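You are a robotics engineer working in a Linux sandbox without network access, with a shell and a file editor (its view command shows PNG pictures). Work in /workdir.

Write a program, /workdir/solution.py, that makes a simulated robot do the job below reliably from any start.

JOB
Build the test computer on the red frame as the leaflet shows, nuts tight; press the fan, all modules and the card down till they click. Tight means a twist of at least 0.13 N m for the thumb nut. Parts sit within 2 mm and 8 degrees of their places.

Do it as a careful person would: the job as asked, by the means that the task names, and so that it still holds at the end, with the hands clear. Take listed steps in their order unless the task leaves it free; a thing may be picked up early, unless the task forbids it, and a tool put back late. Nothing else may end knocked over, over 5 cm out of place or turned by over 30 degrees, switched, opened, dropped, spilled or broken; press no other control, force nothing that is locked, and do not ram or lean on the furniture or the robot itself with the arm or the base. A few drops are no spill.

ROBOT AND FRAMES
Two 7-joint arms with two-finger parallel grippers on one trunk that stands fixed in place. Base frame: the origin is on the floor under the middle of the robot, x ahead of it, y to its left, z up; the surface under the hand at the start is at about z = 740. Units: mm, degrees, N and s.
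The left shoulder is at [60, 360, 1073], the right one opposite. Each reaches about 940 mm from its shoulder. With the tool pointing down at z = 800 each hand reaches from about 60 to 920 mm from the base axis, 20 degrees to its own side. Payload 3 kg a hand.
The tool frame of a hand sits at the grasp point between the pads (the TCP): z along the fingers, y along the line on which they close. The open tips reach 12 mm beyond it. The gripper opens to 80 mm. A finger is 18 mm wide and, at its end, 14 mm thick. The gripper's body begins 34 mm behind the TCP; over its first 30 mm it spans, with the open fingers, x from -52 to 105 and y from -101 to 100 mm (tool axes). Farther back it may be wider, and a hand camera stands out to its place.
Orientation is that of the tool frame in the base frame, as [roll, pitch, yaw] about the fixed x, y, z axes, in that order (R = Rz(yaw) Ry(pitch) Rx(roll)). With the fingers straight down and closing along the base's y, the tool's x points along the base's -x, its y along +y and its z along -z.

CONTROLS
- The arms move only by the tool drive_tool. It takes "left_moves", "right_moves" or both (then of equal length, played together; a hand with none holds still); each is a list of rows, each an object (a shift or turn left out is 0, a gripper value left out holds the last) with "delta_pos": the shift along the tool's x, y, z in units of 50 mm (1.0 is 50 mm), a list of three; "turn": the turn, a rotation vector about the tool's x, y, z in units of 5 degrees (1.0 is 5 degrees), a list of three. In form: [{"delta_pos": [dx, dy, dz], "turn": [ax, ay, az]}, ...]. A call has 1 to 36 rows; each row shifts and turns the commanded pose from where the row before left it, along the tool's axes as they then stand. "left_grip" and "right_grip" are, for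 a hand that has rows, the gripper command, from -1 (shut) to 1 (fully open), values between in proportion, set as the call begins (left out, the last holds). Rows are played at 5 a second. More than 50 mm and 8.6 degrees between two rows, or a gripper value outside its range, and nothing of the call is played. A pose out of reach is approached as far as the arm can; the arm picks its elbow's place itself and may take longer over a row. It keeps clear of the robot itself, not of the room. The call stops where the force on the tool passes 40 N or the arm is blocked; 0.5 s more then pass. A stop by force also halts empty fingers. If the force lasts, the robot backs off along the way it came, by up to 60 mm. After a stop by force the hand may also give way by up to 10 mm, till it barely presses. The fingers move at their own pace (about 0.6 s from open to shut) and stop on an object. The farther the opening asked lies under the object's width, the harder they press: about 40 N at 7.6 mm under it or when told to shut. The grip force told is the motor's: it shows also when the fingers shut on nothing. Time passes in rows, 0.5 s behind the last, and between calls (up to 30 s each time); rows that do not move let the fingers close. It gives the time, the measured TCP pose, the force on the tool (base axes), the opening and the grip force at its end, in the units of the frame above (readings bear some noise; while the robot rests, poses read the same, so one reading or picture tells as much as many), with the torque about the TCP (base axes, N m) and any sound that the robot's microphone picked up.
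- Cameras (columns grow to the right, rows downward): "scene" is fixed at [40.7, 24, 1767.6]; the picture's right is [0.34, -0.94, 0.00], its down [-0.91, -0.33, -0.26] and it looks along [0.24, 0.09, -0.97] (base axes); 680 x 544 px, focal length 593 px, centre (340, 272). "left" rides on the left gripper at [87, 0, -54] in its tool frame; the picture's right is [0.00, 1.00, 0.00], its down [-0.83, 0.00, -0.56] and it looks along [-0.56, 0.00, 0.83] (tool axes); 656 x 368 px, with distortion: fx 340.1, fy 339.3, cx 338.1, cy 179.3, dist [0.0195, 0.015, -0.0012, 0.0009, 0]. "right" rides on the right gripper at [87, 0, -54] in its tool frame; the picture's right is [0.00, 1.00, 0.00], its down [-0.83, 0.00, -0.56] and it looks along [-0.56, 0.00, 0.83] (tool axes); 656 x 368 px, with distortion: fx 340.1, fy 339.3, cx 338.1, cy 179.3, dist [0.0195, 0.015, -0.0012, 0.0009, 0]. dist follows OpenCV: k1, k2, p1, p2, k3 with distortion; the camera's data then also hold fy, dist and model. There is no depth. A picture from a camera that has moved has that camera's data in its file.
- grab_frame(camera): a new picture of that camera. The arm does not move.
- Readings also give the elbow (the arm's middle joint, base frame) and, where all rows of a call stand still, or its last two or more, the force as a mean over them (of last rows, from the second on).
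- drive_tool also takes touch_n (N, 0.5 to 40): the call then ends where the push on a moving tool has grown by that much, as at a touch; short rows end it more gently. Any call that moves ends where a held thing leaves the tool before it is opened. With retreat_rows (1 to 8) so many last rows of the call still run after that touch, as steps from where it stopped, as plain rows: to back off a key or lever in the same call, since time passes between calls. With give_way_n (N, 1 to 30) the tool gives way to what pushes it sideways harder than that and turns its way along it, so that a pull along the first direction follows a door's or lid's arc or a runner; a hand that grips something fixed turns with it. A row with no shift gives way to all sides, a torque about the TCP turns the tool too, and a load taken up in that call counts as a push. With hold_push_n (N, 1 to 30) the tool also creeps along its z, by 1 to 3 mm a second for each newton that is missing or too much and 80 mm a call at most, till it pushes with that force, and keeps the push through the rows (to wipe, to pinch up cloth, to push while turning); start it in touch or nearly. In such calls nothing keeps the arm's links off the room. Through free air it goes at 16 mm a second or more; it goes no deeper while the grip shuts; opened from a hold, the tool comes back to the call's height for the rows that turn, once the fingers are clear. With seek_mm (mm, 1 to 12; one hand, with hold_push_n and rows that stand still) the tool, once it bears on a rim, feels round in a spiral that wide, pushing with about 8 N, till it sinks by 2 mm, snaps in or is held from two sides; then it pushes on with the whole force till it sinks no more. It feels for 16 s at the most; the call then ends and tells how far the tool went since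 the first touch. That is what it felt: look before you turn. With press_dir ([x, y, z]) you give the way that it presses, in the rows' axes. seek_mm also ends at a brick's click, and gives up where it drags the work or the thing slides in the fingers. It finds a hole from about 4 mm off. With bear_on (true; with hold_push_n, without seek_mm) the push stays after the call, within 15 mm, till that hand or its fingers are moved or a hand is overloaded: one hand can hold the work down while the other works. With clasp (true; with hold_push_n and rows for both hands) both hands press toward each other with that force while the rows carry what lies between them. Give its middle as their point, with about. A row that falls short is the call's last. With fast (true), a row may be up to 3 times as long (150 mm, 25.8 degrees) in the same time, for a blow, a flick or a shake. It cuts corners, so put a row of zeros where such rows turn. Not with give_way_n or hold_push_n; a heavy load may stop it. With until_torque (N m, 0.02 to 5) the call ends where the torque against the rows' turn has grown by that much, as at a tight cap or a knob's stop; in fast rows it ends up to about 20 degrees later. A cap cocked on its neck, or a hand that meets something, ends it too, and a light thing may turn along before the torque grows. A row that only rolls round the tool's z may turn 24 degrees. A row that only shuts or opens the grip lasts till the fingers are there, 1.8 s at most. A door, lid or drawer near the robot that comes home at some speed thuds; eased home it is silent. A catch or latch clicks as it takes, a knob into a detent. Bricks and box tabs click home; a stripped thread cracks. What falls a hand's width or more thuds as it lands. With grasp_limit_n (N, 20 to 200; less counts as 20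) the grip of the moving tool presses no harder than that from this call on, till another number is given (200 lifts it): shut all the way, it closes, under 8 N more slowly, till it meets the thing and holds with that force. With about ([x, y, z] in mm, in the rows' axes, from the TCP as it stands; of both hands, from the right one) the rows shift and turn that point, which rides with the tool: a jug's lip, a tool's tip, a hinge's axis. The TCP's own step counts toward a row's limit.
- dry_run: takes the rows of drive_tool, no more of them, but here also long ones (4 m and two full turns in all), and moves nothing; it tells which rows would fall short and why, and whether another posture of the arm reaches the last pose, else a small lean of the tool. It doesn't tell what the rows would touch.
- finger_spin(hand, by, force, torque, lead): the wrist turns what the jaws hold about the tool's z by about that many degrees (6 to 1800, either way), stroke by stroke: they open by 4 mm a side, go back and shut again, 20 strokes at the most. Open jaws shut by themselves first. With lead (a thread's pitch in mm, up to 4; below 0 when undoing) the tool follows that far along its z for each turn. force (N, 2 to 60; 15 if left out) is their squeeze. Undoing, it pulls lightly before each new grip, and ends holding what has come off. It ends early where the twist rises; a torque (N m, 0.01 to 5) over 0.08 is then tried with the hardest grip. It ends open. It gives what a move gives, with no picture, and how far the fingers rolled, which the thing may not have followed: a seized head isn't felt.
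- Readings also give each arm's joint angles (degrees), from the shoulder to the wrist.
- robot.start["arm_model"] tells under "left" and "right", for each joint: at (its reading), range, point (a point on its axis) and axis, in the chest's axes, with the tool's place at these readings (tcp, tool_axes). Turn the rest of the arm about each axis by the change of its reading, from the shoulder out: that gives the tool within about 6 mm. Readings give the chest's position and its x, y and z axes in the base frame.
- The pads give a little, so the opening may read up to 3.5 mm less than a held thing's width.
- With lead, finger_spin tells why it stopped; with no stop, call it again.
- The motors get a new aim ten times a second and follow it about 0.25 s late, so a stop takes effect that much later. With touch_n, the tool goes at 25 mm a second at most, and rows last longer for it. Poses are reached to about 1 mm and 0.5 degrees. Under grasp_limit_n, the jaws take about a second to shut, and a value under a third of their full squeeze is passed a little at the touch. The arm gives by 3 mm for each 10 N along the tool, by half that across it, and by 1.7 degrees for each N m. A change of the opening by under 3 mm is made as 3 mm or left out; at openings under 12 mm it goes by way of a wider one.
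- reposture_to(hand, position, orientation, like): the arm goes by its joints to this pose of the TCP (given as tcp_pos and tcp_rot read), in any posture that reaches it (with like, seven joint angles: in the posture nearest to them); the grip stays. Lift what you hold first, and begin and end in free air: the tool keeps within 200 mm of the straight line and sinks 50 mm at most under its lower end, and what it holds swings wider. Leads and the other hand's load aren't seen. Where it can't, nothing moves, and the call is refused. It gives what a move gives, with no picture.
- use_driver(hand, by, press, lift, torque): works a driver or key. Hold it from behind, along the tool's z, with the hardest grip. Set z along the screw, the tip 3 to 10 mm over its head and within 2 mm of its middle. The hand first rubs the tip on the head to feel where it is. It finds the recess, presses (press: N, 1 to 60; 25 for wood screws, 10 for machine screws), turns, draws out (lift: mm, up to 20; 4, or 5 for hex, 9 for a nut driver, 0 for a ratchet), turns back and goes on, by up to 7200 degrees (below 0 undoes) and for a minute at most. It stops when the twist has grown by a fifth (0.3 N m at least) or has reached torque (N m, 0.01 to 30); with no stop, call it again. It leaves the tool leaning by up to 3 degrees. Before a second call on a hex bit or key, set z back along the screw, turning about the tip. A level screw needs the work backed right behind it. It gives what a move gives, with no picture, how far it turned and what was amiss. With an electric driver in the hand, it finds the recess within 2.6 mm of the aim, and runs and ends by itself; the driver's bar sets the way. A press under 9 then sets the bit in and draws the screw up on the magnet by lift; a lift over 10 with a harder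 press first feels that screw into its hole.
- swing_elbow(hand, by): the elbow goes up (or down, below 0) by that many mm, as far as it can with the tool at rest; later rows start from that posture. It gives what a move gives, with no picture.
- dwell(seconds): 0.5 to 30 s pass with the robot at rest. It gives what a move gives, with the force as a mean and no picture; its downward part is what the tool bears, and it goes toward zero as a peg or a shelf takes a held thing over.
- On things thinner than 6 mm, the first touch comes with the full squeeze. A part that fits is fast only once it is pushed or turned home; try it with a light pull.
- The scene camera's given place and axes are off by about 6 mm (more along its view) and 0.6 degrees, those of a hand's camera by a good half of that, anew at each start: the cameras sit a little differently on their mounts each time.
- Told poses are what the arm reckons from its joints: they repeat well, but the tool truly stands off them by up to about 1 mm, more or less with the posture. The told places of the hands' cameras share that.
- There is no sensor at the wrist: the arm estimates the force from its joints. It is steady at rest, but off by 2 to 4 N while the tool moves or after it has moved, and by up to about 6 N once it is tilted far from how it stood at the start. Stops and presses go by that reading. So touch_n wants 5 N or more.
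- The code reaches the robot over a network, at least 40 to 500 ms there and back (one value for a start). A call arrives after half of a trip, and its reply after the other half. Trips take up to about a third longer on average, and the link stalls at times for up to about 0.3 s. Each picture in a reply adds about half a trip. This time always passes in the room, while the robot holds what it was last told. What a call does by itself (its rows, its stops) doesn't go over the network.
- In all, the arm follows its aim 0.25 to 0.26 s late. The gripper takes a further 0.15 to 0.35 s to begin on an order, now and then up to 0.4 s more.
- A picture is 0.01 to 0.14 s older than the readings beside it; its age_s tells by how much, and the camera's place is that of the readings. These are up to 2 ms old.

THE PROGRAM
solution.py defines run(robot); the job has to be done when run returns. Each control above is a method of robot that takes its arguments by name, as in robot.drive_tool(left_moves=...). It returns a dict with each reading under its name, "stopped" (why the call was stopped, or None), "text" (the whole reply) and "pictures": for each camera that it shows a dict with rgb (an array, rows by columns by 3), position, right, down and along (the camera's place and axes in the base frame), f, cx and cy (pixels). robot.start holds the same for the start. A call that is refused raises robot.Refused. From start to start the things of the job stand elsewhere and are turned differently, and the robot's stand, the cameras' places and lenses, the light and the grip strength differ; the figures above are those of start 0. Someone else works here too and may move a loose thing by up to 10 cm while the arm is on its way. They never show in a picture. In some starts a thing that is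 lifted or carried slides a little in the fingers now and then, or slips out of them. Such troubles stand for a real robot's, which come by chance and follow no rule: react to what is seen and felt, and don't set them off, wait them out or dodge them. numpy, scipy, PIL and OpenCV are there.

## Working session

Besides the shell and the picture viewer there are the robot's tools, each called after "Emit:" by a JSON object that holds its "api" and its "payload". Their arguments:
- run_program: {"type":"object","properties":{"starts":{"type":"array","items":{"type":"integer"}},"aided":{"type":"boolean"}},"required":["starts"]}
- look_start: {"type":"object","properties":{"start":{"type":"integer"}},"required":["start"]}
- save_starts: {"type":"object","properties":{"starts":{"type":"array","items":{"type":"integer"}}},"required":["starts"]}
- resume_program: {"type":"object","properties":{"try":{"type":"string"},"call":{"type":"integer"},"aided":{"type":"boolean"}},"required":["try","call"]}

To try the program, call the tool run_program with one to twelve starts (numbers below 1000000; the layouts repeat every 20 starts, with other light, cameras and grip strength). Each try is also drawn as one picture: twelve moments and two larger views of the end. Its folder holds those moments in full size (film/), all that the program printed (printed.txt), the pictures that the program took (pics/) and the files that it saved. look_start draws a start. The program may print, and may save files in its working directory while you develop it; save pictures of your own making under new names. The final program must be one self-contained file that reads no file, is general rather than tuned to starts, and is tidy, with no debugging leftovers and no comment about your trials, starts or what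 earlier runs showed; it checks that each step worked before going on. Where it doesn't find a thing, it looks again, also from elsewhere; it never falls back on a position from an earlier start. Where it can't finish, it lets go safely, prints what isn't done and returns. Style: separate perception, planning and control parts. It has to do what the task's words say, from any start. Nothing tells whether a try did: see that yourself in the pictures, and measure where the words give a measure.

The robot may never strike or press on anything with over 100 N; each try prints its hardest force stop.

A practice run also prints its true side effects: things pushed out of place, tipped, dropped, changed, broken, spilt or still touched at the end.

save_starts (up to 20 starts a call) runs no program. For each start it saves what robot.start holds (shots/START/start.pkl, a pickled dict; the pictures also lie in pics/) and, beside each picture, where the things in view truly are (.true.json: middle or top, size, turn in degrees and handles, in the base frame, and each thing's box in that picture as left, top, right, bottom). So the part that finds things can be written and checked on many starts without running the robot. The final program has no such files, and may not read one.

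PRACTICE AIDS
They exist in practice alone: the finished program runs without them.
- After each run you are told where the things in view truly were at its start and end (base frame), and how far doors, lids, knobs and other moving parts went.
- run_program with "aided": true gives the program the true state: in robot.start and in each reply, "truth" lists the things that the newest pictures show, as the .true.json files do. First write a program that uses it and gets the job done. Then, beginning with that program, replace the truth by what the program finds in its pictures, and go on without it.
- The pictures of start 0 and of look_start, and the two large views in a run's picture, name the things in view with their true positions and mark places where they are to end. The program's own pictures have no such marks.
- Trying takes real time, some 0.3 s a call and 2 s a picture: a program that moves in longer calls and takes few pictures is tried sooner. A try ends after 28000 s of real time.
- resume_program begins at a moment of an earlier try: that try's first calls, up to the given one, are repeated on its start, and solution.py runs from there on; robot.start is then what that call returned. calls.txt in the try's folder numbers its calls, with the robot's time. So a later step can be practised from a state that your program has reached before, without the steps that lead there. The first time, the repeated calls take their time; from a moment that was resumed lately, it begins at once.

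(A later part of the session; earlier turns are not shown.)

```bash
cd /workdir; for s in 410 418 415; do echo "##### $s"; awk '/=== step 13/{p=1} p' runs/055_start$s/log.txt | cut -c1-210 | head -60; done
```

```text
##### 410
 532 1168  === step 13 memory module real 2073
 532 1168   take module [ 511.8 -179.9  764.1] t0 right cost 1.8 lean 0 open 18  
 536 1176   reloc module 0.70 [ 0.1 -1.   0.  -0.  -0.2  0. ] t0 
 538 1178   reloc module 0.63 [ 0.   0.1  0.2 -0.2  0.1 -0.2] t0 
 540 1182   closed gap 4.7 [ 0.2 -0.3  0.1] F [0.  0.  0.2]
 545 1190   held 0.61 [-0.   0.  -0.1  0.1  0.1 -0.1] [-0.1  0.  39.5] ends True 
 545 1190   base board 0.71 [-0.2 -0.  -0.2  0. ] total [-1.6 -1.5  0.7  0.3]
 547 1193   held 0.55 [-0.3  0.  -0.   0.1 -0.5 -0.1] [-0.4  0.  39.5] ends True 
 547 1193   base board 0.55 [ 0.   0.   0.1 -0. ] total [-1.6 -1.4  0.8  0.3]
 549 1198   touch_down 1 left 8.8 (0.0 0.1|-0.2 0.2 -0.02)  -> left 3.7 (0.6 0.6|-0.2 0.3 -0.02) F[-1.6  0.  -1.4] gap 4.7
 556 1207   bear 7 left 3.3 (0.2 0.2|-0.3 -0.1 -0.22) F[-0.6  1.4 21. ] gap 4.7
 559 1215   bear 1 left 2.4 (-1.2 -0.8|-0.3 -0.1 -0.02) F[ 2.7  1.8 20.4] gap 4.7
 564 1223   PUSH memo grip (20,) no 15 left 2.2 (-0.1 -0.6|0.0 -0.1 -0.02) F[1.4 2.5 3.2] gap 4.7
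 571 1232   base board 0.69 [-0.3  0.1 -0.1  0. ] total [-1.9 -1.4  0.7  0.4]
 571 1232   sits True 0.82 [ 0.  -0.3 -0.1] t1.5 
 576 1241   touch_down 1 [ 0.2 -0.  10.7  0.4 -0.2  0. ]  -> [ 0.9  0.5  0.6  0.3 -0.1  0. ] F[-1.5  0.1 -0.9] gap 0.0
 583 1250   ! drive_tool ['heard: snap']
 583 1250   bear 7 [-0.4  0.4 -2.5 -0.  -0.3  0. ] F[-2.9  3.9 22.3] gap 0.0
 592 1261   PUSH memo tips (28, 35) clicked 16 [ 0.1 -1.3 -2.5 -0.3  0.1 -0.1] F[-1.1  1.5  2.7] gap 0.0
 595 1263   base board 0.72 [ 0.3  0.1  0.1 -0. ] total [-1.6 -1.3  0.8  0.4]
 595 1263   sits True 0.77 [-0.4 -0.1  0.2] t1.5 
 595 1263  === step 14 memory module real 2289
 595 1263   take module [ 511.7 -227.   764.3] t0 right cost 3.2 lean 0 open 18  
 599 1273   reloc module 0.65 [ 0.1 -0.1 -0.4 -0.  -0.3 -0.1] t0 
 601 1276   reloc module 0.52 [ 0.2  0.2  0.4 -0.1 -0.1  0.2] t0 
 603 1279   closed gap 4.7 [-0.3  0.4 -0.4] F [ 0.2 -0.2 -0.5]
 606 1286   ! reposture_to ['heard: thud', 'stopped (right hand): the held thing left the tool; the commanded pose is now the measured one']
 606 1286   TROUBLE Lost the memory module is no longer in the hand
 611 1292   stock - [] + module(581,32 t112 s67) n 18
 617 1329   stock - [] +  n 18
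 617 1329   TROUBLE Trouble no memory module is in sight and within reach
 623 1350   stock - [] +  n 18
 623 1350   TROUBLE Trouble no memory module is in sight and within reach
 629 1372   stock - [] +  n 18
 629 1372   TROUBLE Trouble no memory module is in sight and within reach
 635 1396   stock - [] +  n 18
 635 1396   TROUBLE Trouble no memory module is in sight and within reach
 641 1419   stock - [] +  n 18
 641 1419   TROUBLE Trouble no memory module is in sight and within reach
 647 1441   stock - [] +  n 18
 647 1441   TROUBLE Trouble no memory module is in sight and within reach
 653 1465   stock - [] +  n 18
 653 1465   TROUBLE Trouble no memory module is in sight and within reach
 659 1489   stock - [] +  n 18
 659 1489   TROUBLE Trouble no memory module is in sight and within reach
 665 1510   stock - [] +  n 18
 665 1510   TROUBLE Trouble no memory module is in sight and within reach
 671 1534   stock - [] +  n 18
 671 1534   TROUBLE Trouble no memory module is in sight and within reach
 677 1557   stock - [] +  n 18
 677 1557   TROUBLE Trouble no memory module is in sight and within reach
 683 1580   stock - [] +  n 18
 683 1580   TROUBLE Trouble no memory module is in sight and within reach
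 689 1602   stock - [] +  n 18
 689 1602   TROUBLE Trouble no memory module is in sight and within reach
 690 1613  END real 2777
##### 418
 484 1070  === step 13 memory module real 2001
 484 1070   take module [611.1 -79.9 764.2] t0 left cost 2.9 lean 0 open 18  
 487 1075   reloc module 0.69 [-0.3  0.1 -0.   0.   0.3 -0.2] t0 
 489 1078   reloc module 0.47 [ 0.4 -0.1 -0.   0.  -0.5 -0.1] t0 
 491 1082   closed gap 4.8 [-0.3 -0.2 -0.1] F [-0.3  0.9  2.2]
 494 1086   ! reposture_to ['heard: thud', 'stopped (left hand): the held thing left the tool; the commanded pose is now the measured one']
 494 1086   TROUBLE Lost the memory module is no longer in the hand
 499 1092   stock - [] + module(612,-47 t86 s80) n 18
 499 1092   take module [ 611.4 -125.9  764.2] t0 left cost 3.3 lean 0 open 18  
 502 1111   reloc module 0.70 [-0.5  0.1  0.4  0.   0.5  0. ] t0 
 504 1114   reloc module 0.47 [ 0.2 -0.1  0.   0.  -0.6 -0. ] t0 
 506 1117   closed gap 4.8 [-0.2  0.2  0.2] F [-1.5 -2.2  0.8]
 511 1125   held 0.65 [ 0.3  0.  -0.   0.1  0.1 -0.1] [-0.1  0.  39.7] ends True 
 511 1125   base board 0.72 [-0.1 -0.5  0.  -0. ] total [-3.7  0.7  0.3 -0.2]
 513 1129   held 0.65 [-0.1  0.  -0.   0.  -0.1 -0. ] [-0.1  0.  39.7] ends True 
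 513 1129   base board 0.45 [-0.  0.  0.  0.] total [-3.7  0.7  0.3 -0.1]
 517 1136   touch_down 1 left 9.2 (0.4 0.3|0.2 -0.3 0.16)  -> left 5.0 (1.2 0.0|0.2 -0.3 0.16) F[0.2 0.5 1.6] gap 4.8
 523 1144   ! drive_tool ['heard: snap']
 523 1144   bear 6 left 0.4 (-0.6 -0.1|-0.1 0.0 0.06) F[ 1.3  0.3 13.2] gap 4.8
 529 1151   PUSH memo grip (20,) clicked 6 left 0.3 (-0.1 -0.0|-0.1 -0.1 -0.04) F[ 1.5 -2.3  5. ] gap 4.8
 533 1156   base board 0.74 [ 0.   0.3 -0.1 -0. ] total [-3.7  1.   0.3 -0.2]
 533 1156   sits True 0.55 [-0.  -0.2  0.4] t0.5 
 533 1156  === step 14 memory module real 2170
 541 1175   stock - [] +  n 18
 541 1175   TROUBLE Trouble no memory module is in sight and within reach
 547 1199   stock - [] +  n 18
 547 1199   TROUBLE Trouble no memory module is in sight and within reach
 553 1223   stock - [] +  n 18
 553 1223   TROUBLE Trouble no memory module is in sight and within reach
 559 1246   stock - [] +  n 18
 559 1246   TROUBLE Trouble no memory module is in sight and within reach
 565 1270   stock - [] +  n 18
 565 1270   TROUBLE Trouble no memory module is in sight and within reach
 571 1294   stock - [] +  n 18
 571 1294   TROUBLE Trouble no memory module is in sight and within reach
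 577 1318   stock - [] +  n 18
 577 1318   TROUBLE Trouble no memory module is in sight and within reach
 583 1341   stock - [] +  n 18
 583 1341   TROUBLE Trouble no memory module is in sight and within reach
 589 1366   stock - [] +  n 18
 589 1366   TROUBLE Trouble no memory module is in sight and within reach
 595 1389   stock - [] +  n 18
 595 1389   TROUBLE Trouble no memory module is in sight and within reach
 601 1413   stock - [] +  n 18
 601 1413   TROUBLE Trouble no memory module is in sight and within reach
 607 1437   stock - [] +  n 18
 607 1437   TROUBLE Trouble no memory module is in sight and within reach
 613 1462   stock - [] +  n 18
 613 1462   TROUBLE Trouble no memory module is in sight and within reach
 619 1485   stock - [] +  n 18
 619 1485   TROUBLE Trouble no memory module is in sight and within reach
 620 1497  END real 2658
##### 415
 565 1498  === step 13 memory module real 2793
 565 1498   take module [461.1 -79.7 763.9] t0 right cost 2.1 lean 0 open 18  
 567 1502   reloc module 0.68 [ 0.3 -1.   0.5 -0.1 -0.4 -0.1] t0 
 569 1505   reloc module 0.59 [-0.4  0.3 -0.   0.   0.3 -0.1] t0 
 571 1509   closed gap 4.7 [-0.1 -0.3  0.4] F [ 0.7 -0.8  1.2]
 576 1518   held 0.52 [-1.2 -0.  -0.1 -0.1 -0.2 -0. ] [-1.2 -0.  39.8] ends True 
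 576 1518   base board 0.73 [-0.1  0.1 -0.4 -0.1] total [-2.1 -0.8  0.5  0.7]
 578 1522   held 0.56 [ 0.2  0.  -0.   0.  -0.9  0. ] [-0.9 -0.  39.7] ends True 
 578 1522   base board 0.54 [0.  0.1 0.1 0. ] total [-2.1 -0.7  0.6  0.7]
 581 1529   touch_down 1 left 9.0 (-0.3 -0.1|0.0 0.2 0.29)  -> left 4.3 (0.5 0.9|0.0 0.0 0.20) F[ 1.1 -1.7  0.5] gap 4.7
 587 1537   bear 6 left 4.1 (0.3 0.4|0.2 0.0 -0.30) F[-0.4  1.  20.7] gap 4.7
 589 1541   bear 1 left 3.9 (1.9 0.5|0.1 0.3 0.29) F[-2.8  0.8 20.5] gap 4.7
 594 1552   PUSH memo grip (20,) no 13 left 3.4 (-0.2 0.6|-0.1 -0.2 -0.20) F[2.2 5.5 4.5] gap 4.7
 601 1562   base board 0.65 [-0.1  0.3  0.4  0. ] total [-2.2 -0.4  0.9  0.8]
 601 1562   sits True 0.87 [-0.  -0.4  0.2] t1.0 
 604 1570   touch_down 1 [ 0.1  0.5 11.3 -0.  -0.   0. ]  -> [ 1.   0.9  0.9 -0.1  0.1  0. ] F[ 0.4 -1.1  1.2] gap 0.0
 612 1581   bear 8 [ 0.2  1.   0.9  0.2 -0.   0.3] F[ 0.4  8.2 28.1] gap 0.0
 615 1590   bear 1 [-2.6  1.1  0.2 -0.1 -0.2  0.1] F[ 0.8  6.5 29. ] gap 0.0
 623 1607   bear 4 [0.1 1.1 0.1 0.3 0.2 0.1] F[ 0.4 12.7 35. ] gap 0.0
 626 1616   bear 1 [-2.2  0.7  0.   0.2 -0.2  0.1] F[ 1.4 14.9 35.6] gap 0.0
 628 1621   ! drive_tool ['stopped in row 9 (right hand): the force on the tool passed its limit at 40 N (the readings are from after the stop); the commande']
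 637 1634   bear 9 [-0.3  0.3 -0.4  0.2 -0.  -0.2] F[ 2.7  0.5 34.6] gap 0.0
 638 1638   ! drive_tool ['heard: snap']
 646 1650   PUSH memo tips (28, 35) clicked 42 [-1.9  0.9 -2.3 -0.   0.2  0.1] F[ 2.3 -4.7  4.5] gap 0.0
 649 1653   base board 0.70 [ 0.2 -0.4 -0.2 -0.1] total [-2.1 -0.7  0.7  0.7]
 649 1653   sits True 0.81 [-0.4 -0.1 -0.3] t1.1 
 649 1653  === step 14 memory module real 3233
 649 1653   take module [ 461.  -126.5  764.4] t0 right cost 3.5 lean 0 open 18  
 653 1664   reloc module 0.72 [-0.3  0.3 -0.1 -0.1 -0.3 -0.1] t0 
 655 1667   reloc module 0.54 [ 0.1  0.  -0.  -0.   0.1  0.1] t0 
 657 1671   closed gap 4.7 [0.7 0.6 0.4] F [ 0.4 -2.5  1.5]
 660 1677   ! reposture_to ['stopped (right hand): the held thing left the tool; the commanded pose is now the measured one']
 660 1677   TROUBLE Lost the memory module is no longer in the hand
 665 1685   stock - [] + module(483,-66 t117 s80) n 18
 671 1709   stock - [] +  n 18
 671 1709   TROUBLE Trouble no memory module is in sight and within reach
 677 1719   stock - [] +  n 18
 677 1719   TROUBLE Trouble no memory module is in sight and within reach
 683 1728   stock - [] +  n 18
 683 1728   TROUBLE Trouble no memory module is in sight and within reach
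 689 1737   stock - [] +  n 18
 689 1737   TROUBLE Trouble no memory module is in sight and within reach
 695 1747   stock - [] +  n 18
 695 1747   TROUBLE Trouble no memory module is in sight and within reach
 701 1757   stock - [] +  n 18
 701 1757   TROUBLE Trouble no memory module is in sight and within reach
 707 1767   stock - [] +  n 18
 707 1767   TROUBLE Trouble no memory module is in sight and within reach
 713 1776   stock - [] +  n 18
 713 1776   TROUBLE Trouble no memory module is in sight and within reach
 719 1786   stock - [] +  n 18
 719 1786   TROUBLE Trouble no memory module is in sight and within reach
 725 1797   stock - [] +  n 18
 725 1797   TROUBLE Trouble no memory module is in sight and within reach
 731 1806   stock - [] +  n 18
 731 1806   TROUBLE Trouble no memory module is in sight and within reach
 737 1815   stock - [] +  n 18
 737 1815   TROUBLE Trouble no memory module is in sight and within reach
 743 1825   stock - [] +  n 18
 743 1825   TROUBLE Trouble no memory module is in sight and within reach
```

```bash
cd /workdir; for s in 414 416; do echo "##### $s"; cat runs/055_start$s/log.txt | cut -c1-230 | grep -v "^ *[0-9]* *[0-9]* *\(held\|base\|touch_down\|bear\)" | head -90; done
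```

```text
##### 414
  11   15  calib 0.79 0.83 [-1.7 -2.9  0.1  0.1 -0.2  0.1] [475.8 127.8 757.1] -90.04 5
  22   32  calib 0.74 0.87 [-1.5 -0.7 -6.9 -0.2 -0.2  0.1] [476.3 128.1 757.7] -89.99 4
  22   32  stock - [] + board(515,338 t0 s79) drive(515,-182 t0 s100) module(511,-80 t0 s100) module(511,-126 t0 s100) card(545,-250 t92 s80) module(323,-137 t0 s100) sink(345,321 t1 s75) fan(371,-215 t0 s87) processor(341,409 t1 
  22   32  === step 0 spacer real 307
  22   32   take spacer [611.6  74.6 745.7] t0 left cost 1.6 lean 0 open 25  
  26   69   reloc spacer 0.18 [ -8.1   4.2  -0.   74.   61.6 -62.2] t89 
  26   69   take spacer [350.1  86.1 753.7] t0 left cost 0.7 lean 0 open 25  
  30   78   reloc spacer 0.82 [0.  0.6 0.  0.  0.  0. ] t0 
  32   81   reloc spacer 0.74 [-0. -0. -0.  0.  0.  0.] t0 
  35   86   closed gap 10.6 [ 0.3 -0.5  0.2] F [-0.1  0.9  0.7]
  48  103   sits True 0.72 [0.5 0.1 0.8] t0.3 
  48  103  === step 1 spacer real 371
  48  103   take spacer [354.2  19.1 753.7] t0 left cost 0.8 lean 0 open 25  
  52  110   reloc spacer 0.81 [0.2 0.3 0.  0.  0.  0. ] t0 
  54  113   reloc spacer 0.59 [-0.  0.  0.  0.  0.  0.] t0 
  56  116   closed gap 10.6 [ 0.5 -0.1 -0.3] F [0.3 0.8 2.4]
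  67  132   sits True 0.73 [ 0.2 -0.6  0.7] t0.3 
  67  132  === step 2 spacer real 407
  67  132   take spacer [ 357.2 -135.7  753.7] t0 left cost 0.7 lean 0 open 25  
  71  138   reloc spacer 0.79 [0.1 0.  0.  0.  0.  0. ] t0 
  73  141   reloc spacer 0.68 [-0.  0.  0.  0.  0.  0.] t0 
  75  144   closed gap 10.3 [ 0.   0.  -0.1] F [ 0.8 -0.4  2. ]
  88  162   sits True 0.82 [-0.1 -0.2  0.6] t0.1 
  88  162  === step 3 spacer real 448
  88  162   take spacer [603.5  78.8 745.7] t89 left cost 32.9 lean 7 open 25 rest 
  92  175   reloc spacer 0.17 [-1.1  4.1  0.   0.   0.   0.1] t89 
  94  178   reloc spacer 0.04 [-0.  -0.2 -0.   0.   0.   0.3] t89 
  94  178   TROUBLE Lost the spacer is not where it was seen
 100  185   stock - [] +  n 17
 106  194   stock - [] +  n 17
 113  207   stock - [] + spacer(392,-324 t87 s27) n 18
 119  221   stock - ['spacer'] + spacer(327,355 t89 s32) n 18
 126  234   stock - ['spacer'] + spacer(390,-322 t89 s30) n 18
 126  234   take spacer [ 390.3 -322.8  745.7] t89 right cost 19.3 lean 44 open 25 rest 
 130  247   reloc spacer 0.48 [ 1.8 -5.2 -0.   0.   0.  -1.8] t90 
 132  250   reloc spacer 0.35 [ 0.1 -0.  -0.  -0.  -0.  -0.1] t89 
 139  258   closed gap 0.0 [  0.1 -17.5  18.2] F [ 0.8  2.6 -1.6]
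 139  258   TROUBLE Lost the spacer was missed by the fingers
 145  265   stock - [] + spacer(392,-326 t89 s30) n 18
 145  265   stock - ['spacer'] + spacer(392,-326 t89 s30) n 18
 151  282   stock - ['spacer'] + spacer(390,-319 t89 s38) n 18
 158  297   stock - ['spacer'] + spacer(390,-319 t89 s38) n 18
 158  297   take spacer [ 390.1 -319.6  745.7] t89 right cost 24.1 lean 44 open 25 rest 
 162  310   reloc spacer 0.52 [ 2.  -8.4 -0.   0.   0.  -0.1] t90 
 164  313   reloc spacer 0.28 [-0.   0.   0.  -0.   0.  -0.2] t90 
 168  318   closed gap 0.0 [ -0.  -17.6  18. ] F [ 0.6  2.3 -1.5]
 168  318   TROUBLE Lost the spacer was missed by the fingers
 174  325   stock - [] + spacer(392,-326 t89 s21) n 18
 174  325   stock - ['spacer'] + spacer(392,-326 t89 s21) n 18
 180  343   stock - ['spacer'] + spacer(391,-323 t88 s34) n 18
 187  357   stock - ['spacer'] + spacer(391,-323 t88 s34) n 18
 187  357   TROUBLE Trouble no spacer is in sight and within reach
 193  376   stock - [] +  n 18
 200  387   stock - ['spacer'] + spacer(392,-324 t87 s33) n 18
 200  387   TROUBLE Trouble no spacer is in sight and within reach
 206  402   stock - ['spacer'] + spacer(390,-320 t89 s37) n 18
 213  414   stock - ['spacer'] + spacer(390,-320 t89 s36) n 18
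 213  414   take spacer [ 390.2 -320.2  745.7] t89 right cost 27.7 lean 29 open 25 rest 
 217  428   reloc spacer 0.26 [  4.1 -26.2  -0.   -0.   -0.  -98.8] t89 
 217  428   TROUBLE Lost the spacer is not where it was seen
 223  438   stock - [] + spacer(392,-326 t89 s21) n 18
 223  438   stock - ['spacer'] + spacer(392,-326 t89 s21) n 18
 229  454   stock - ['spacer'] +  n 17
 236  468   stock - [] +  n 17
 236  468   TROUBLE Trouble no spacer is in sight and within reach
 242  478   stock - [] +  n 17
 249  491   stock - [] + spacer(392,-323 t87 s35) n 18
 249  491   TROUBLE Trouble no spacer is in sight and within reach
 255  507   stock - ['spacer'] + spacer(393,-322 t88 s31) n 18
 262  520   stock - ['spacer'] + spacer(393,-322 t88 s36) n 18
 262  520   take spacer [ 393.  -322.9  738.6] t88 left cost 37.7 lean 1 open 25 rest 
 265  535   reloc spacer 0.37 [ 6.7 -4.3  7.1 -1.9 -0.   8.7] t89 
 265  535   TROUBLE Lost the spacer is not where it was seen
 271  545   stock - [] + spacer(392,-326 t88 s13) n 18
 271  545   stock - ['spacer'] + spacer(392,-326 t88 s13) n 18
 277  563   stock - ['spacer'] + spacer(390,-319 t89 s25) n 18
 285  576   stock - ['spacer'] + spacer(390,-319 t89 s25) n 18
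 285  576   take spacer [ 390.1 -319.8  745.7] t89 right cost 32.3 lean 45 open 25 rest 
 289  590   reloc spacer 0.51 [ 2.1 -7.8 -0.  -0.   0.  -0.2] t89 
 291  592   reloc spacer 0.24 [-0.  -0.  -0.  -0.   0.  -0.4] t89 
 295  598   closed gap 0.0 [  1.1 -17.4  17.8] F [ 1.3  1.3 -0.2]
 295  598   TROUBLE Lost the spacer was missed by the fingers
 301  605   stock - [] + spacer(392,-324 t89 s8) n 18
 301  605   stock - ['spacer'] + spacer(392,-324 t89 s8) n 18
 307  620   stock - ['spacer'] + spacer(390,-325 t89 s8) n 18
 314  633   stock - ['spacer'] + spacer(390,-325 t89 s8) n 18
 314  633   take spacer [ 390.4 -325.1  745.7] t89 left cost 34.4 lean 0 open 25 rest 
 317  652   reloc spacer 0.39 [ 2.   2.6  0.  -0.  -0.  89. ] t89 
 317  652   TROUBLE Lost the spacer is not where it was seen
 323  663   stock - [] + spacer(392,-326 t89 s10) n 18
##### 416
  11   16  calib 0.76 0.83 [ 0.9  2.2  8.1 -0.1  0.  -0.2] [426.  127.9 757.3] -89.95 5
  20   30  calib 0.72 0.79 [ 2.  -0.7  2.5 -0.1 -0.5 -0.3] [426.3 127.7 757.4] -90.00 4
  20   30  stock - [] + board(485,402 t0 s75) drive(466,-182 t0 s100) module(461,-80 t0 s100) module(461,-126 t0 s100) card(340,-125 t0 s100) module(273,-138 t1 s100) sink(296,321 t2 s76) fan(337,-248 t0 s90) processor(291,409 t0 
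  20   30  === step 0 spacer real 318
  20   30   take spacer [504.2 256.  753.4] t0 left cost 1.5 lean 0 open 25  
  24   67   reloc spacer 0.75 [ 0.3  0.8 -0.   0.   0.   0. ] t0 
  26   71   reloc spacer 0.63 [ 0. -0. -0.  0.  0.  0.] t0 
  28   74   closed gap 10.4 [-0.2 -0.2 -0.3] F [-2.2  2.1  3.7]
  44   94   sits True 0.67 [-0.  -0.4  0.6] t0.2 
  44   94  === step 1 spacer real 394
  44   94   take spacer [325.6 -50.3 753.4] t0 left cost 0.9 lean 0 open 25  
  48  107   reloc spacer 0.68 [-0.7  1.  -0.   0.   0.   0. ] t0 
  50  110   reloc spacer 0.40 [-0.  0. -0.  0.  0.  0.] t0 
  53  114   closed gap 11.1 [ 0.3  0.4 -0.2] F [-0.5  0.7  2.9]
  66  138   sits True 0.62 [-0.1 -0.2 -0.2] t0.1 
  66  138  === step 2 spacer real 446
  66  138   take spacer [521.2 289.  753.4] t0 left cost 0.8 lean 0 open 25  
  70  176   reloc spacer 0.77 [ 0.4 -0.9  0.   0.   0.   0. ] t0 
  72  179   reloc spacer 0.41 [-0.1 -0.1  0.   0.   0.   0. ] t0 
  77  185   closed gap 10.7 [-0.3  0.3  0.1] F [-1.7  2.  -0.2]
  90  202   sits True 0.85 [-0.1  0.2  0.5] t0.4 
  90  202  === step 3 spacer real 636
  90  202   take spacer [226.8 271.3 745.4] t0 left cost 18.8 lean 29 open 25 rest 
  94  238   reloc spacer 0.81 [-0.   0.3 -0.   0.   0.   0. ] t0 
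  96  241   TROUBLE Lost the spacer could not be come near
 103  248   stock - ['sink'] + spacer(269,282 t89 s64) sink(270,250 t3 s58) n 18
 110  270   stock - [] +  n 18
 110  270   TROUBLE Trouble no spacer is in sight and within reach
 117  287   stock - [] +  n 18
 117  287   TROUBLE Trouble no spacer is in sight and within reach
 124  303   stock - [] +  n 18
 124  303   TROUBLE Trouble no spacer is in sight and within reach
 130  319   stock - [] +  n 18
 130  319   TROUBLE Trouble no spacer is in sight and within reach
 136  334   stock - [] +  n 18
 136  334   TROUBLE Trouble no spacer is in sight and within reach
 143  350   stock - [] +  n 18
 143  350   TROUBLE Trouble no spacer is in sight and within reach
 150  366   stock - [] +  n 18
 150  366   TROUBLE Trouble no spacer is in sight and within reach
 156  381   stock - [] +  n 18
 156  381   TROUBLE Trouble no spacer is in sight and within reach
 162  395   stock - [] +  n 18
 162  395   TROUBLE Trouble no spacer is in sight and within reach
 169  411   stock - [] +  n 18
 169  411   TROUBLE Trouble no spacer is in sight and within reach
 176  428   stock - [] +  n 18
 176  428   TROUBLE Trouble no spacer is in sight and within reach
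 182  444   stock - [] +  n 18
 182  444   TROUBLE Trouble no spacer is in sight and within reach
 188  459   stock - [] +  n 18
 188  459   TROUBLE Trouble no spacer is in sight and within reach
 189  467  END real 1063
```

```bash
cd /workdir; cat src/56_grasping.py
```

```text
# ----------------------------------------------------------------------------
# Planning, third part: how a part gets from where it lies to its seat
# ----------------------------------------------------------------------------

ON_ITS_SIDE = 20  # the cost of each quarter turn by which a part that is set down still has to be righted


class Grip:
    """A pinch with the tool's pose in the part's axes, which keeps clear of the ground by being lifted."""

    def __init__(self, pinch, pose, cost, lift=0.0):
        self.pinch, self.pose, self.cost, self.lift = pinch, pose, cost, lift
        self.openings = [min(max(pinch.width + spare, 13), WIDEST) for spare in (13, 6)]
        self.release = min(max(pinch.width + 2.5, 12.5), WIDEST)


def grips(part):
    """The grips from above on a part as it lies, the best first."""
    found, twists = [], [turn("y", tilt) @ turn("z", flip) for tilt in np.arange(-180, 180, 7.5) for flip in (0, 180)]
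    for pinch, twist in itertools.product(part.kind.pinches, twists):
        tool = backed(part.pose @ pinch.pose @ twist, pinch.depth)
        if tool[2, 2] < -0.67 and abs(tool[2, 1]) < 0.45:
            lean, upward = lean_of(tool), unit(UP - tool[:3, 1] * tool[2, 1])
            askew = min(angle_between(tool[:3, 2], sense * axis) for axis in part.pose[:3, :3].T for sense in (1, -1))
            leeway = max(lean / 9, askew / 6.5 * part.kind.thin, np.linalg.norm(part.pose[2, :3] * pinch.leeway))
            for lift in np.arange(0, 1.6 + leeway + pinch.low, 1.5) if askew < 4 or not pinch.square else ():
                pose = inverse(part.pose) @ shift(*lift * upward) @ tool
                found.append(Grip(pinch, pose, pinch.cost + 0.4 * lift + (lean / 25) ** 2 + 4 * tool[2, 1] ** 2, lift))
    return sorted(found, key=lambda grip: grip.cost)


def righting(kind, grip):
    """The cost and the tool's pitch for setting a part down as upright as it can be left.

    A round part may be let go while it still leans, as it then tips over by itself.
    """
    best, hand = (np.inf, None), np.r_[finger_cloud(round(grip.openings[1])), PALM_CLOUD + (0, 0, 3)]
    for pitch in np.arange(-45, 48, 3.75):
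        tool = turn("y", pitch) @ DOWN
        part = Part(kind, tool @ inverse(grip.pose))
        part.pose = part.upturned
        quarters = round(part.tilt / 90) * kind.round
        lean = part.slope if kind.thin else abs(part.tilt - 90 * quarters)
        cost = ON_ITS_SIDE * quarters + 12 * kind.thin + (lean / 8) ** 2
        if cost < best[0] and lean < (21 if kind.round else 8):
            if apply(tool, hand)[:, 2].min() > part.cloud[:, 2].min() + 0.5:
                best = cost, pitch
    return best


def ways_down(part):
    """The grips with which a part can be set down, each with the cost and the tool's pitch for that."""
    options = [(*righting(part.kind, grip), grip) for grip in grips(part)
               if abs((part.pose @ grip.pose)[2, 1]) < 0.15 or not part.kind.round or abs(part.tilt - 90) > 70]
    return sorted((option for option in options if option[0] < np.inf), key=lambda option: option[0] + option[2].cost)


class Plan:
    """Who takes a part with which grip and opening, and where it is to go.

    It goes to its seat, or else to a pose on the mat (rest), or else to a pose in the air (meeting), where the
    other hand goes on by a second plan.
    """

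    def __init__(self, cost, arm=None, grip=None, opening=None, rest=None, meeting=None, second=None):
        self.cost, self.arm, self.grip, self.opening = cost, arm, grip, opening
        self.rest, self.meeting, self.second = rest, meeting, second


class Planner:
    def __init__(self, navigator):
        self.scene, self.arms, self.strain = navigator.scene, navigator.arms, navigator.strain
        self.failed = []  # arms and tool poses with which a part could not be taken

    @staticmethod
    def crowding(tool, gap, obstacles, least=0.3):
        """From 0 for a hand with room to infinity for one that would touch something."""
        free = hand_room(tool, gap, obstacles)
        return np.inf if free < least else 0.8 * max(2 - free, 0) + 0.1 * max(6 - free, 0)

    def taking(self, arm, part, grip, obstacles=None):
        """The cost of taking a part, and the opening to come with."""
        tool, obstacles = part.pose @ grip.pose, obstacles or self.scene.obstacles(part)
        closing = hand_room(tool, grip.pinch.width, obstacles)
        if closing < 0.2:
            return np.inf, None
        cost = grip.cost + 2 * max(1.5 - closing, 0) + self.strain(arm, tool) + 0.7 * arm.parked
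        for other, pose in self.failed:
            step = difference(tool, pose)
            cost += (np.linalg.norm(step[:3]) < 20) * (3 * (other is arm) + 2 * (np.linalg.norm(step[3:]) < 20))
        if cost < np.inf:
            cost += 0.5 * self.strain(arm, backed(tool, HOVER))
        if cost < np.inf and hand_room(tool, grip.openings[1], [part]) > 0.3:
            crowding, opening = min((self.crowding(tool, opening, obstacles) + extra, opening)
                                    for opening, extra in zip(grip.openings, (0, 0.8)))
            if crowding < np.inf and all(hand_room(backed(tool, back), opening, obstacles) > 1 for back in (25, HOVER)):
                return cost + crowding, opening
        return np.inf, None

    def seating(self, arm, grip, step, start=None, part=None, slack=0):
        """The cost of putting a part in its seat, and the turn in which it goes there."""
        seat, options = self.scene.seat(step), []
        for alike in step.kind.alike:
            tool = seat @ alike @ grip.pose
            lean = angle_between(tool[:3, 2], -seat[:3, 2])
            if lean <= grip.pinch.lean + slack * (grip.pinch.lean > 0):
                twist = 0 if start is None else np.linalg.norm(difference(tool, start)[3:]) / 200
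                spin = angle_between(alike[:3, 2], UP)  # only the cell can be, and it is best kept as it stood
                options.append(((lean / (30 if step.kind is CELLS else 12)) ** 2 + twist + spin / 2, alike, tool))
        best = np.inf, None
        for cost, alike, tool in sorted(options, key=lambda option: option[0]):
            if cost < best[0]:
                cost += self.strain(arm, tool)
            if cost < best[0] - 0.2:
                cost += self.crowding(tool, grip.pinch.width - 1, self.scene.obstacles(part), -0.5)
            if cost < best[0] - 0.2 and self.strain(arm, raised(tool, HOVER)) < np.inf:
                best = cost, alike
        turning = self.strain(arm, seat @ shift(z=15) @ turn("z", 90) @ DOWN) if step.fastening == "screw" else 0
        return best[0] + turning, best[1]

    def plan(self, part, step):
        """The best way to get a part into its seat, or a step nearer to it."""
        if part.kind is CELLS and part.slope < 45:
            return self.lift_cell(part, step)
        best = self.direct(part, step)
        if best.cost > 12 and part.kind.thin:
            best = min(best, self.hand_over(part, step), key=lambda plan: plan.cost)
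        if best.cost > (25 if part.kind.thin else 12):
            best = min(best, self.set_down(part, step, self.arms), key=lambda plan: plan.cost)
        return best

    def lift_cell(self, part, step):
        """A lying cell is the same all round, so it is given the spin in which it is best handed over."""
        options, start = [], part.pose
        for angle in range(0, 360, 20):
            part.pose = start @ cell_spin(angle)
            options.append((self.hand_over(part, step, min([plan.cost for plan, _ in options], default=np.inf)), part.pose))
        plan, part.pose = min(options, key=lambda option: option[0].cost)
        return plan

    def direct(self, part, step):
        best = Plan(np.inf)
        usable = [grip for grip in grips(part)
                  if min(lean_of(alike @ grip.pose) for alike in part.kind.alike) <= grip.pinch.lean]
        for tried, grip in enumerate(usable):
            if grip.cost + 0.02 * tried >= best.cost - 0.3:
                break
            for arm in self.arms:
                cost, opening = self.taking(arm, part, grip)
                if cost < best.cost - 0.2:
                    cost += self.seating(arm, grip, step, part.pose @ grip.pose, part)[0]
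                    best = min(best, Plan(cost, arm, grip, opening), key=lambda plan: plan.cost)
        return best

    def regrip(self, arm, part):
        """How to take hold of a part in its seat, to turn it."""
        best, obstacles = Plan(np.inf), self.scene.obstacles(part)
        for grip in grips(part):
            if grip.pinch.cost == 0 and lean_of(grip.pose) <= min(grip.pinch.lean, 8):
                tool, opening = part.pose @ grip.pose, grip.openings[1]
                if hand_room(tool, opening, obstacles) < 0.3:
                    opening = grip.pinch.width + 2.5
                cost = grip.cost + self.strain(arm, tool) + np.linalg.norm(difference(tool, arm.pose)[3:]) / 100
                cost += self.crowding(tool, opening, obstacles, -1.5)
                best = min(best, Plan(cost, arm, grip, opening), key=lambda plan: plan.cost)
        return best

    def pressing(self, arm, part):
        """The best pose for shut fingertips that lie across the top of a part in its seat."""
        obstacles, top = self.scene.obstacles(part), part.pose @ shift(z=part.shape.bounds[1, 2] + TIPS)
        return min((top @ turn("z", yaw) @ DOWN for yaw in (90, -90, 60, -60, 120, -120)),
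                   key=lambda tool: self.strain(arm, tool) + self.crowding(tool, 0, obstacles, -1)
                   + np.linalg.norm(difference(tool, arm.pose)[3:]) / 200)

    def free_places(self, part):
        """Places on the mat with room for a part, the best first."""
        points = apply(self.scene.mat.pose, [(x, y, -10) for x in range(-300, 361, 15) for y in range(-170, 101, 15)])
        obstacles = self.scene.obstacles(part, self.scene.mat)
        size = part.shape.radius if part.kind.round else np.median(np.diff(part.shape.bounds, axis=0)) / 2
        free = np.min([body.distance(points + (0, 0, z)) for body in obstacles for z in (8, 30)], 0) - size
        edge = np.min([points[:, :2] - points[:, :2].min(0), points[:, :2].max(0) - points[:, :2]], (0, 2))
        reach = np.array([np.linalg.norm((points - arm.kinematics.shoulder)[:, :2], axis=1) for arm in self.arms])
        usable = (free > 14) & (edge + 8 > size) & ((reach > 340) & (reach < 680)).any(0)
        order = np.argsort(np.linalg.norm(points - part.middle, axis=1) / 15 - np.minimum(free, 50))
        places = []
        for point in points[order][usable[order]]:
            if len(places) < 8 and all(np.linalg.norm(point - other) > 50 for other in places):
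                places.append(point)
        return places

    def resting(self, arm, part, grip, pitch, places, sequel=lambda rest: 0):
        """The cost of setting a part down, with that of what is to follow, and its pose as it is let go."""
        best, obstacles = (np.inf, None), self.scene.obstacles(part)
        for rank, point in enumerate(places):
            for yaw in yaws(30):
                rest = Part(part.kind, yaw @ turn("y", pitch) @ DOWN @ inverse(grip.pose))
                rest.pose = shift(*point - (*rest.middle[:2], rest.cloud[:, 2].min())) @ rest.pose
                tool = rest.pose @ grip.pose
                cost = 0.3 * rank + self.strain(arm, tool)
                if cost < best[0] - 0.3 and room(rest.cloud, self.scene.obstacles(part, self.scene.mat)) < 6:
                    continue
                if cost < best[0] - 0.3:
                    cost += self.crowding(tool, grip.openings[1], obstacles) + self.strain(arm, raised(tool, HOVER))
                if cost < best[0] - 0.3:
                    best = min(best, (cost + sequel(rest), rest.pose), key=lambda entry: entry[0])
            if best[0] < 0.3 * rank + 3:
                break
        return best

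    def way_back(self, arm):
        """A pose in which the held part can be let go."""
        kind, grip = arm.held.kind, arm.grip
        for pose in [self.scene.free_stand(kind), arm.home] if edge_on(arm.held) else [arm.home]:
            tool = pose @ grip.pose
            if self.strain(arm, tool) + self.crowding(tool, grip.openings[1], self.scene.obstacles(), -1) < np.inf:
                return pose
        part = Part(kind, arm.home)
        return self.resting(arm, part, grip, righting(part.kind, grip)[1] or 0, self.free_places(part))[1]

    def onward(self, part, step, stance):
        """Arms and grips that bring a part on from the way it rests, each with the cost of what follows."""
        if part.kind.thin:
            return [(giver, grip, second.cost) for giver, taker in itertools.permutations(self.arms)
                    for second in self.seconds(taker, part, step) if lean_of(second.grip.pose) < 1
                    for grip in grips(stance)[:90] if self.closeness(grip, second.grip) < 4]
        if stance.tilt > 45:
            return [(arm, grip, max(cost % ON_ITS_SIDE + grip.cost - 8, 0)) for cost, _, grip in ways_down(stance)
                    for arm in self.arms if cost < ON_ITS_SIDE * round(stance.tilt / 90)]
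        tops = [grip for grip in grips(stance) if grip.pinch.lean > 0][:12]
        seatings = [min(self.seating(arm, grip, step, part=part)[0] for grip in tops[:2]) for arm in self.arms]
        return [(arm, grip, cost) for grip in tops for arm, cost in zip(self.arms, seatings)]

    def sequel(self, part, step):
        """A function that tells how hard it is to go on with a part once it has been set down in some pose."""
        ways = {}

        def cost_after(rest):
            later = Part(part.kind, rest.pose)
            later.pose = settled(later, self.scene)
            stance = tuple(np.round(later.pose[2, :3]))
            if stance not in ways:
                ways[stance] = self.onward(part, step, later)
            for arm, grip, more in ways[stance]:
                cost = more + self.taking(arm, later, grip, self.scene.obstacles(part))[0] - grip.cost
                if cost < 8:
                    return cost / 2
            return np.inf

        return cost_after

    def drawing_out(self, part):
        """A way to put a caught part on the mat, which leaves the frame's handle to the hand on that side."""
        handle = (self.scene.frame.pose @ HANDLE.pose)[:3, 3]
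        arm = max(self.arms, key=lambda arm: (part.middle - handle) @ arm.kinematics.shoulder)
        self.failed = []
        return self.set_down(part, next(step for step in STEPS if step.kind is part.kind), [arm])

    def set_down(self, part, step, arms):
        """A way to put a part on the mat, where it is more upright or easier to reach."""
        best, places, sequel = Plan(np.inf), self.free_places(part), self.sequel(part, step)
        for cost, pitch, grip in ways_down(part) if places else ():
            if 6 + cost + grip.cost >= best.cost - 4:
                break
            for arm in arms:
                taking, opening = self.taking(arm, part, grip)
                if 6 + cost + taking < best.cost - 2:
                    more, rest = self.resting(arm, part, grip, pitch, places, sequel)
                    best = min(best, Plan(6 + cost + taking + more, arm, grip, opening, rest), key=lambda plan: plan.cost)
        return best

    def seconds(self, taker, part, step):
        """Plans for an arm to take a part by its top from the other hand and to seat it, the best first."""
        plans = [Plan(grip.cost + self.seating(taker, grip, step, part=part)[0], taker, grip, grip.openings[0])
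                 for grip in grips(Part(part.kind, np.eye(4)))
                 if lean_of(grip.pose) <= grip.pinch.lean and grip.cost < grip.pinch.cost + 0.4]
        return sorted((plan for plan in plans if plan.cost < np.inf), key=lambda plan: plan.cost)

    def hand_over(self, part, step, limit=np.inf):
        """A way for one hand to lift a thin part and for the other to take it by its top, if it costs less than limit."""
        best = Plan(limit)
        for giver, taker in itertools.permutations(self.arms):
            seconds = None
            for grip in grips(part):
                if 8 + grip.cost >= best.cost - 1:
                    break
                taking, opening = self.taking(giver, part, grip)
                if 8 + taking >= best.cost - 1:
                    continue
                seconds = self.seconds(taker, part, step) if seconds is None else seconds
                for second in seconds:
                    cost = 8 + taking + second.cost
                    if cost < best.cost - 0.5:
                        cost += self.closeness(grip, second.grip)
                    if cost < best.cost - 0.5:
                        more, meeting = self.meeting(giver, grip, taker, second.grip)
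                        if cost + more < best.cost:
                            best = Plan(cost + more, giver, grip, opening, meeting=meeting, second=second)
        return best if best.arm else Plan(np.inf)

    @staticmethod
    def closeness(first, second):
        """From 0 for two hands on one part that keep well apart to infinity, also as one comes and the other goes."""
        least = 6
        for coming, going, gap in ((0, 0, first.pinch.width), (20, 0, first.pinch.width), (HOVER, 0, first.pinch.width),
                                   (0, 20, first.openings[1]), (0, HOVER, first.openings[1])):
            least = min(least, hand_room(backed(second.pose, coming), second.openings[0],
                                         hand_bodies(backed(first.pose, going), gap)))
            if least < 1.5:
                return np.inf
        return 6 - least

    def meeting(self, giver, first, taker, second):
        """The cost of the best pose in the air for a part that both hands hold, each leaning in from its own side."""
        a, b = first.pose[:3, 2], second.pose[:3, 2]
        across = unit(taker.kinematics.shoulder - giver.kinematics.shoulder)
        middle = (giver.kinematics.shoulder + taker.kinematics.shoulder) / 2
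        upright = frame_from(across, -UP, (0, 0, 0)) @ inverse(frame_from(a - b, a + b, first.pose[:3, 3]))
        best = np.inf, None
        for ahead, yaw, roll, pitch in itertools.product((400, 330), (0, -25, 25), (0, -18, 18), (0, -25, 25)):
            pose = shift(middle[0] + ahead, middle[1], CARRYING_HEIGHT + 50) @ turn([roll, pitch, yaw]) @ upright
            cost = (abs(yaw) + abs(roll) + abs(pitch)) / 60
            for (arm, grip), back in itertools.product(((giver, first), (taker, second)), (0, 2 * HOVER)):
                if cost < best[0]:
                    cost += 0.5 * self.strain(arm, backed(pose @ grip.pose, back))
            if cost < best[0] and min(hand_room(pose @ grip.pose, 20, self.scene.obstacles()) for grip in (first, second)) > 7:
                best = cost, pose
        return best
```

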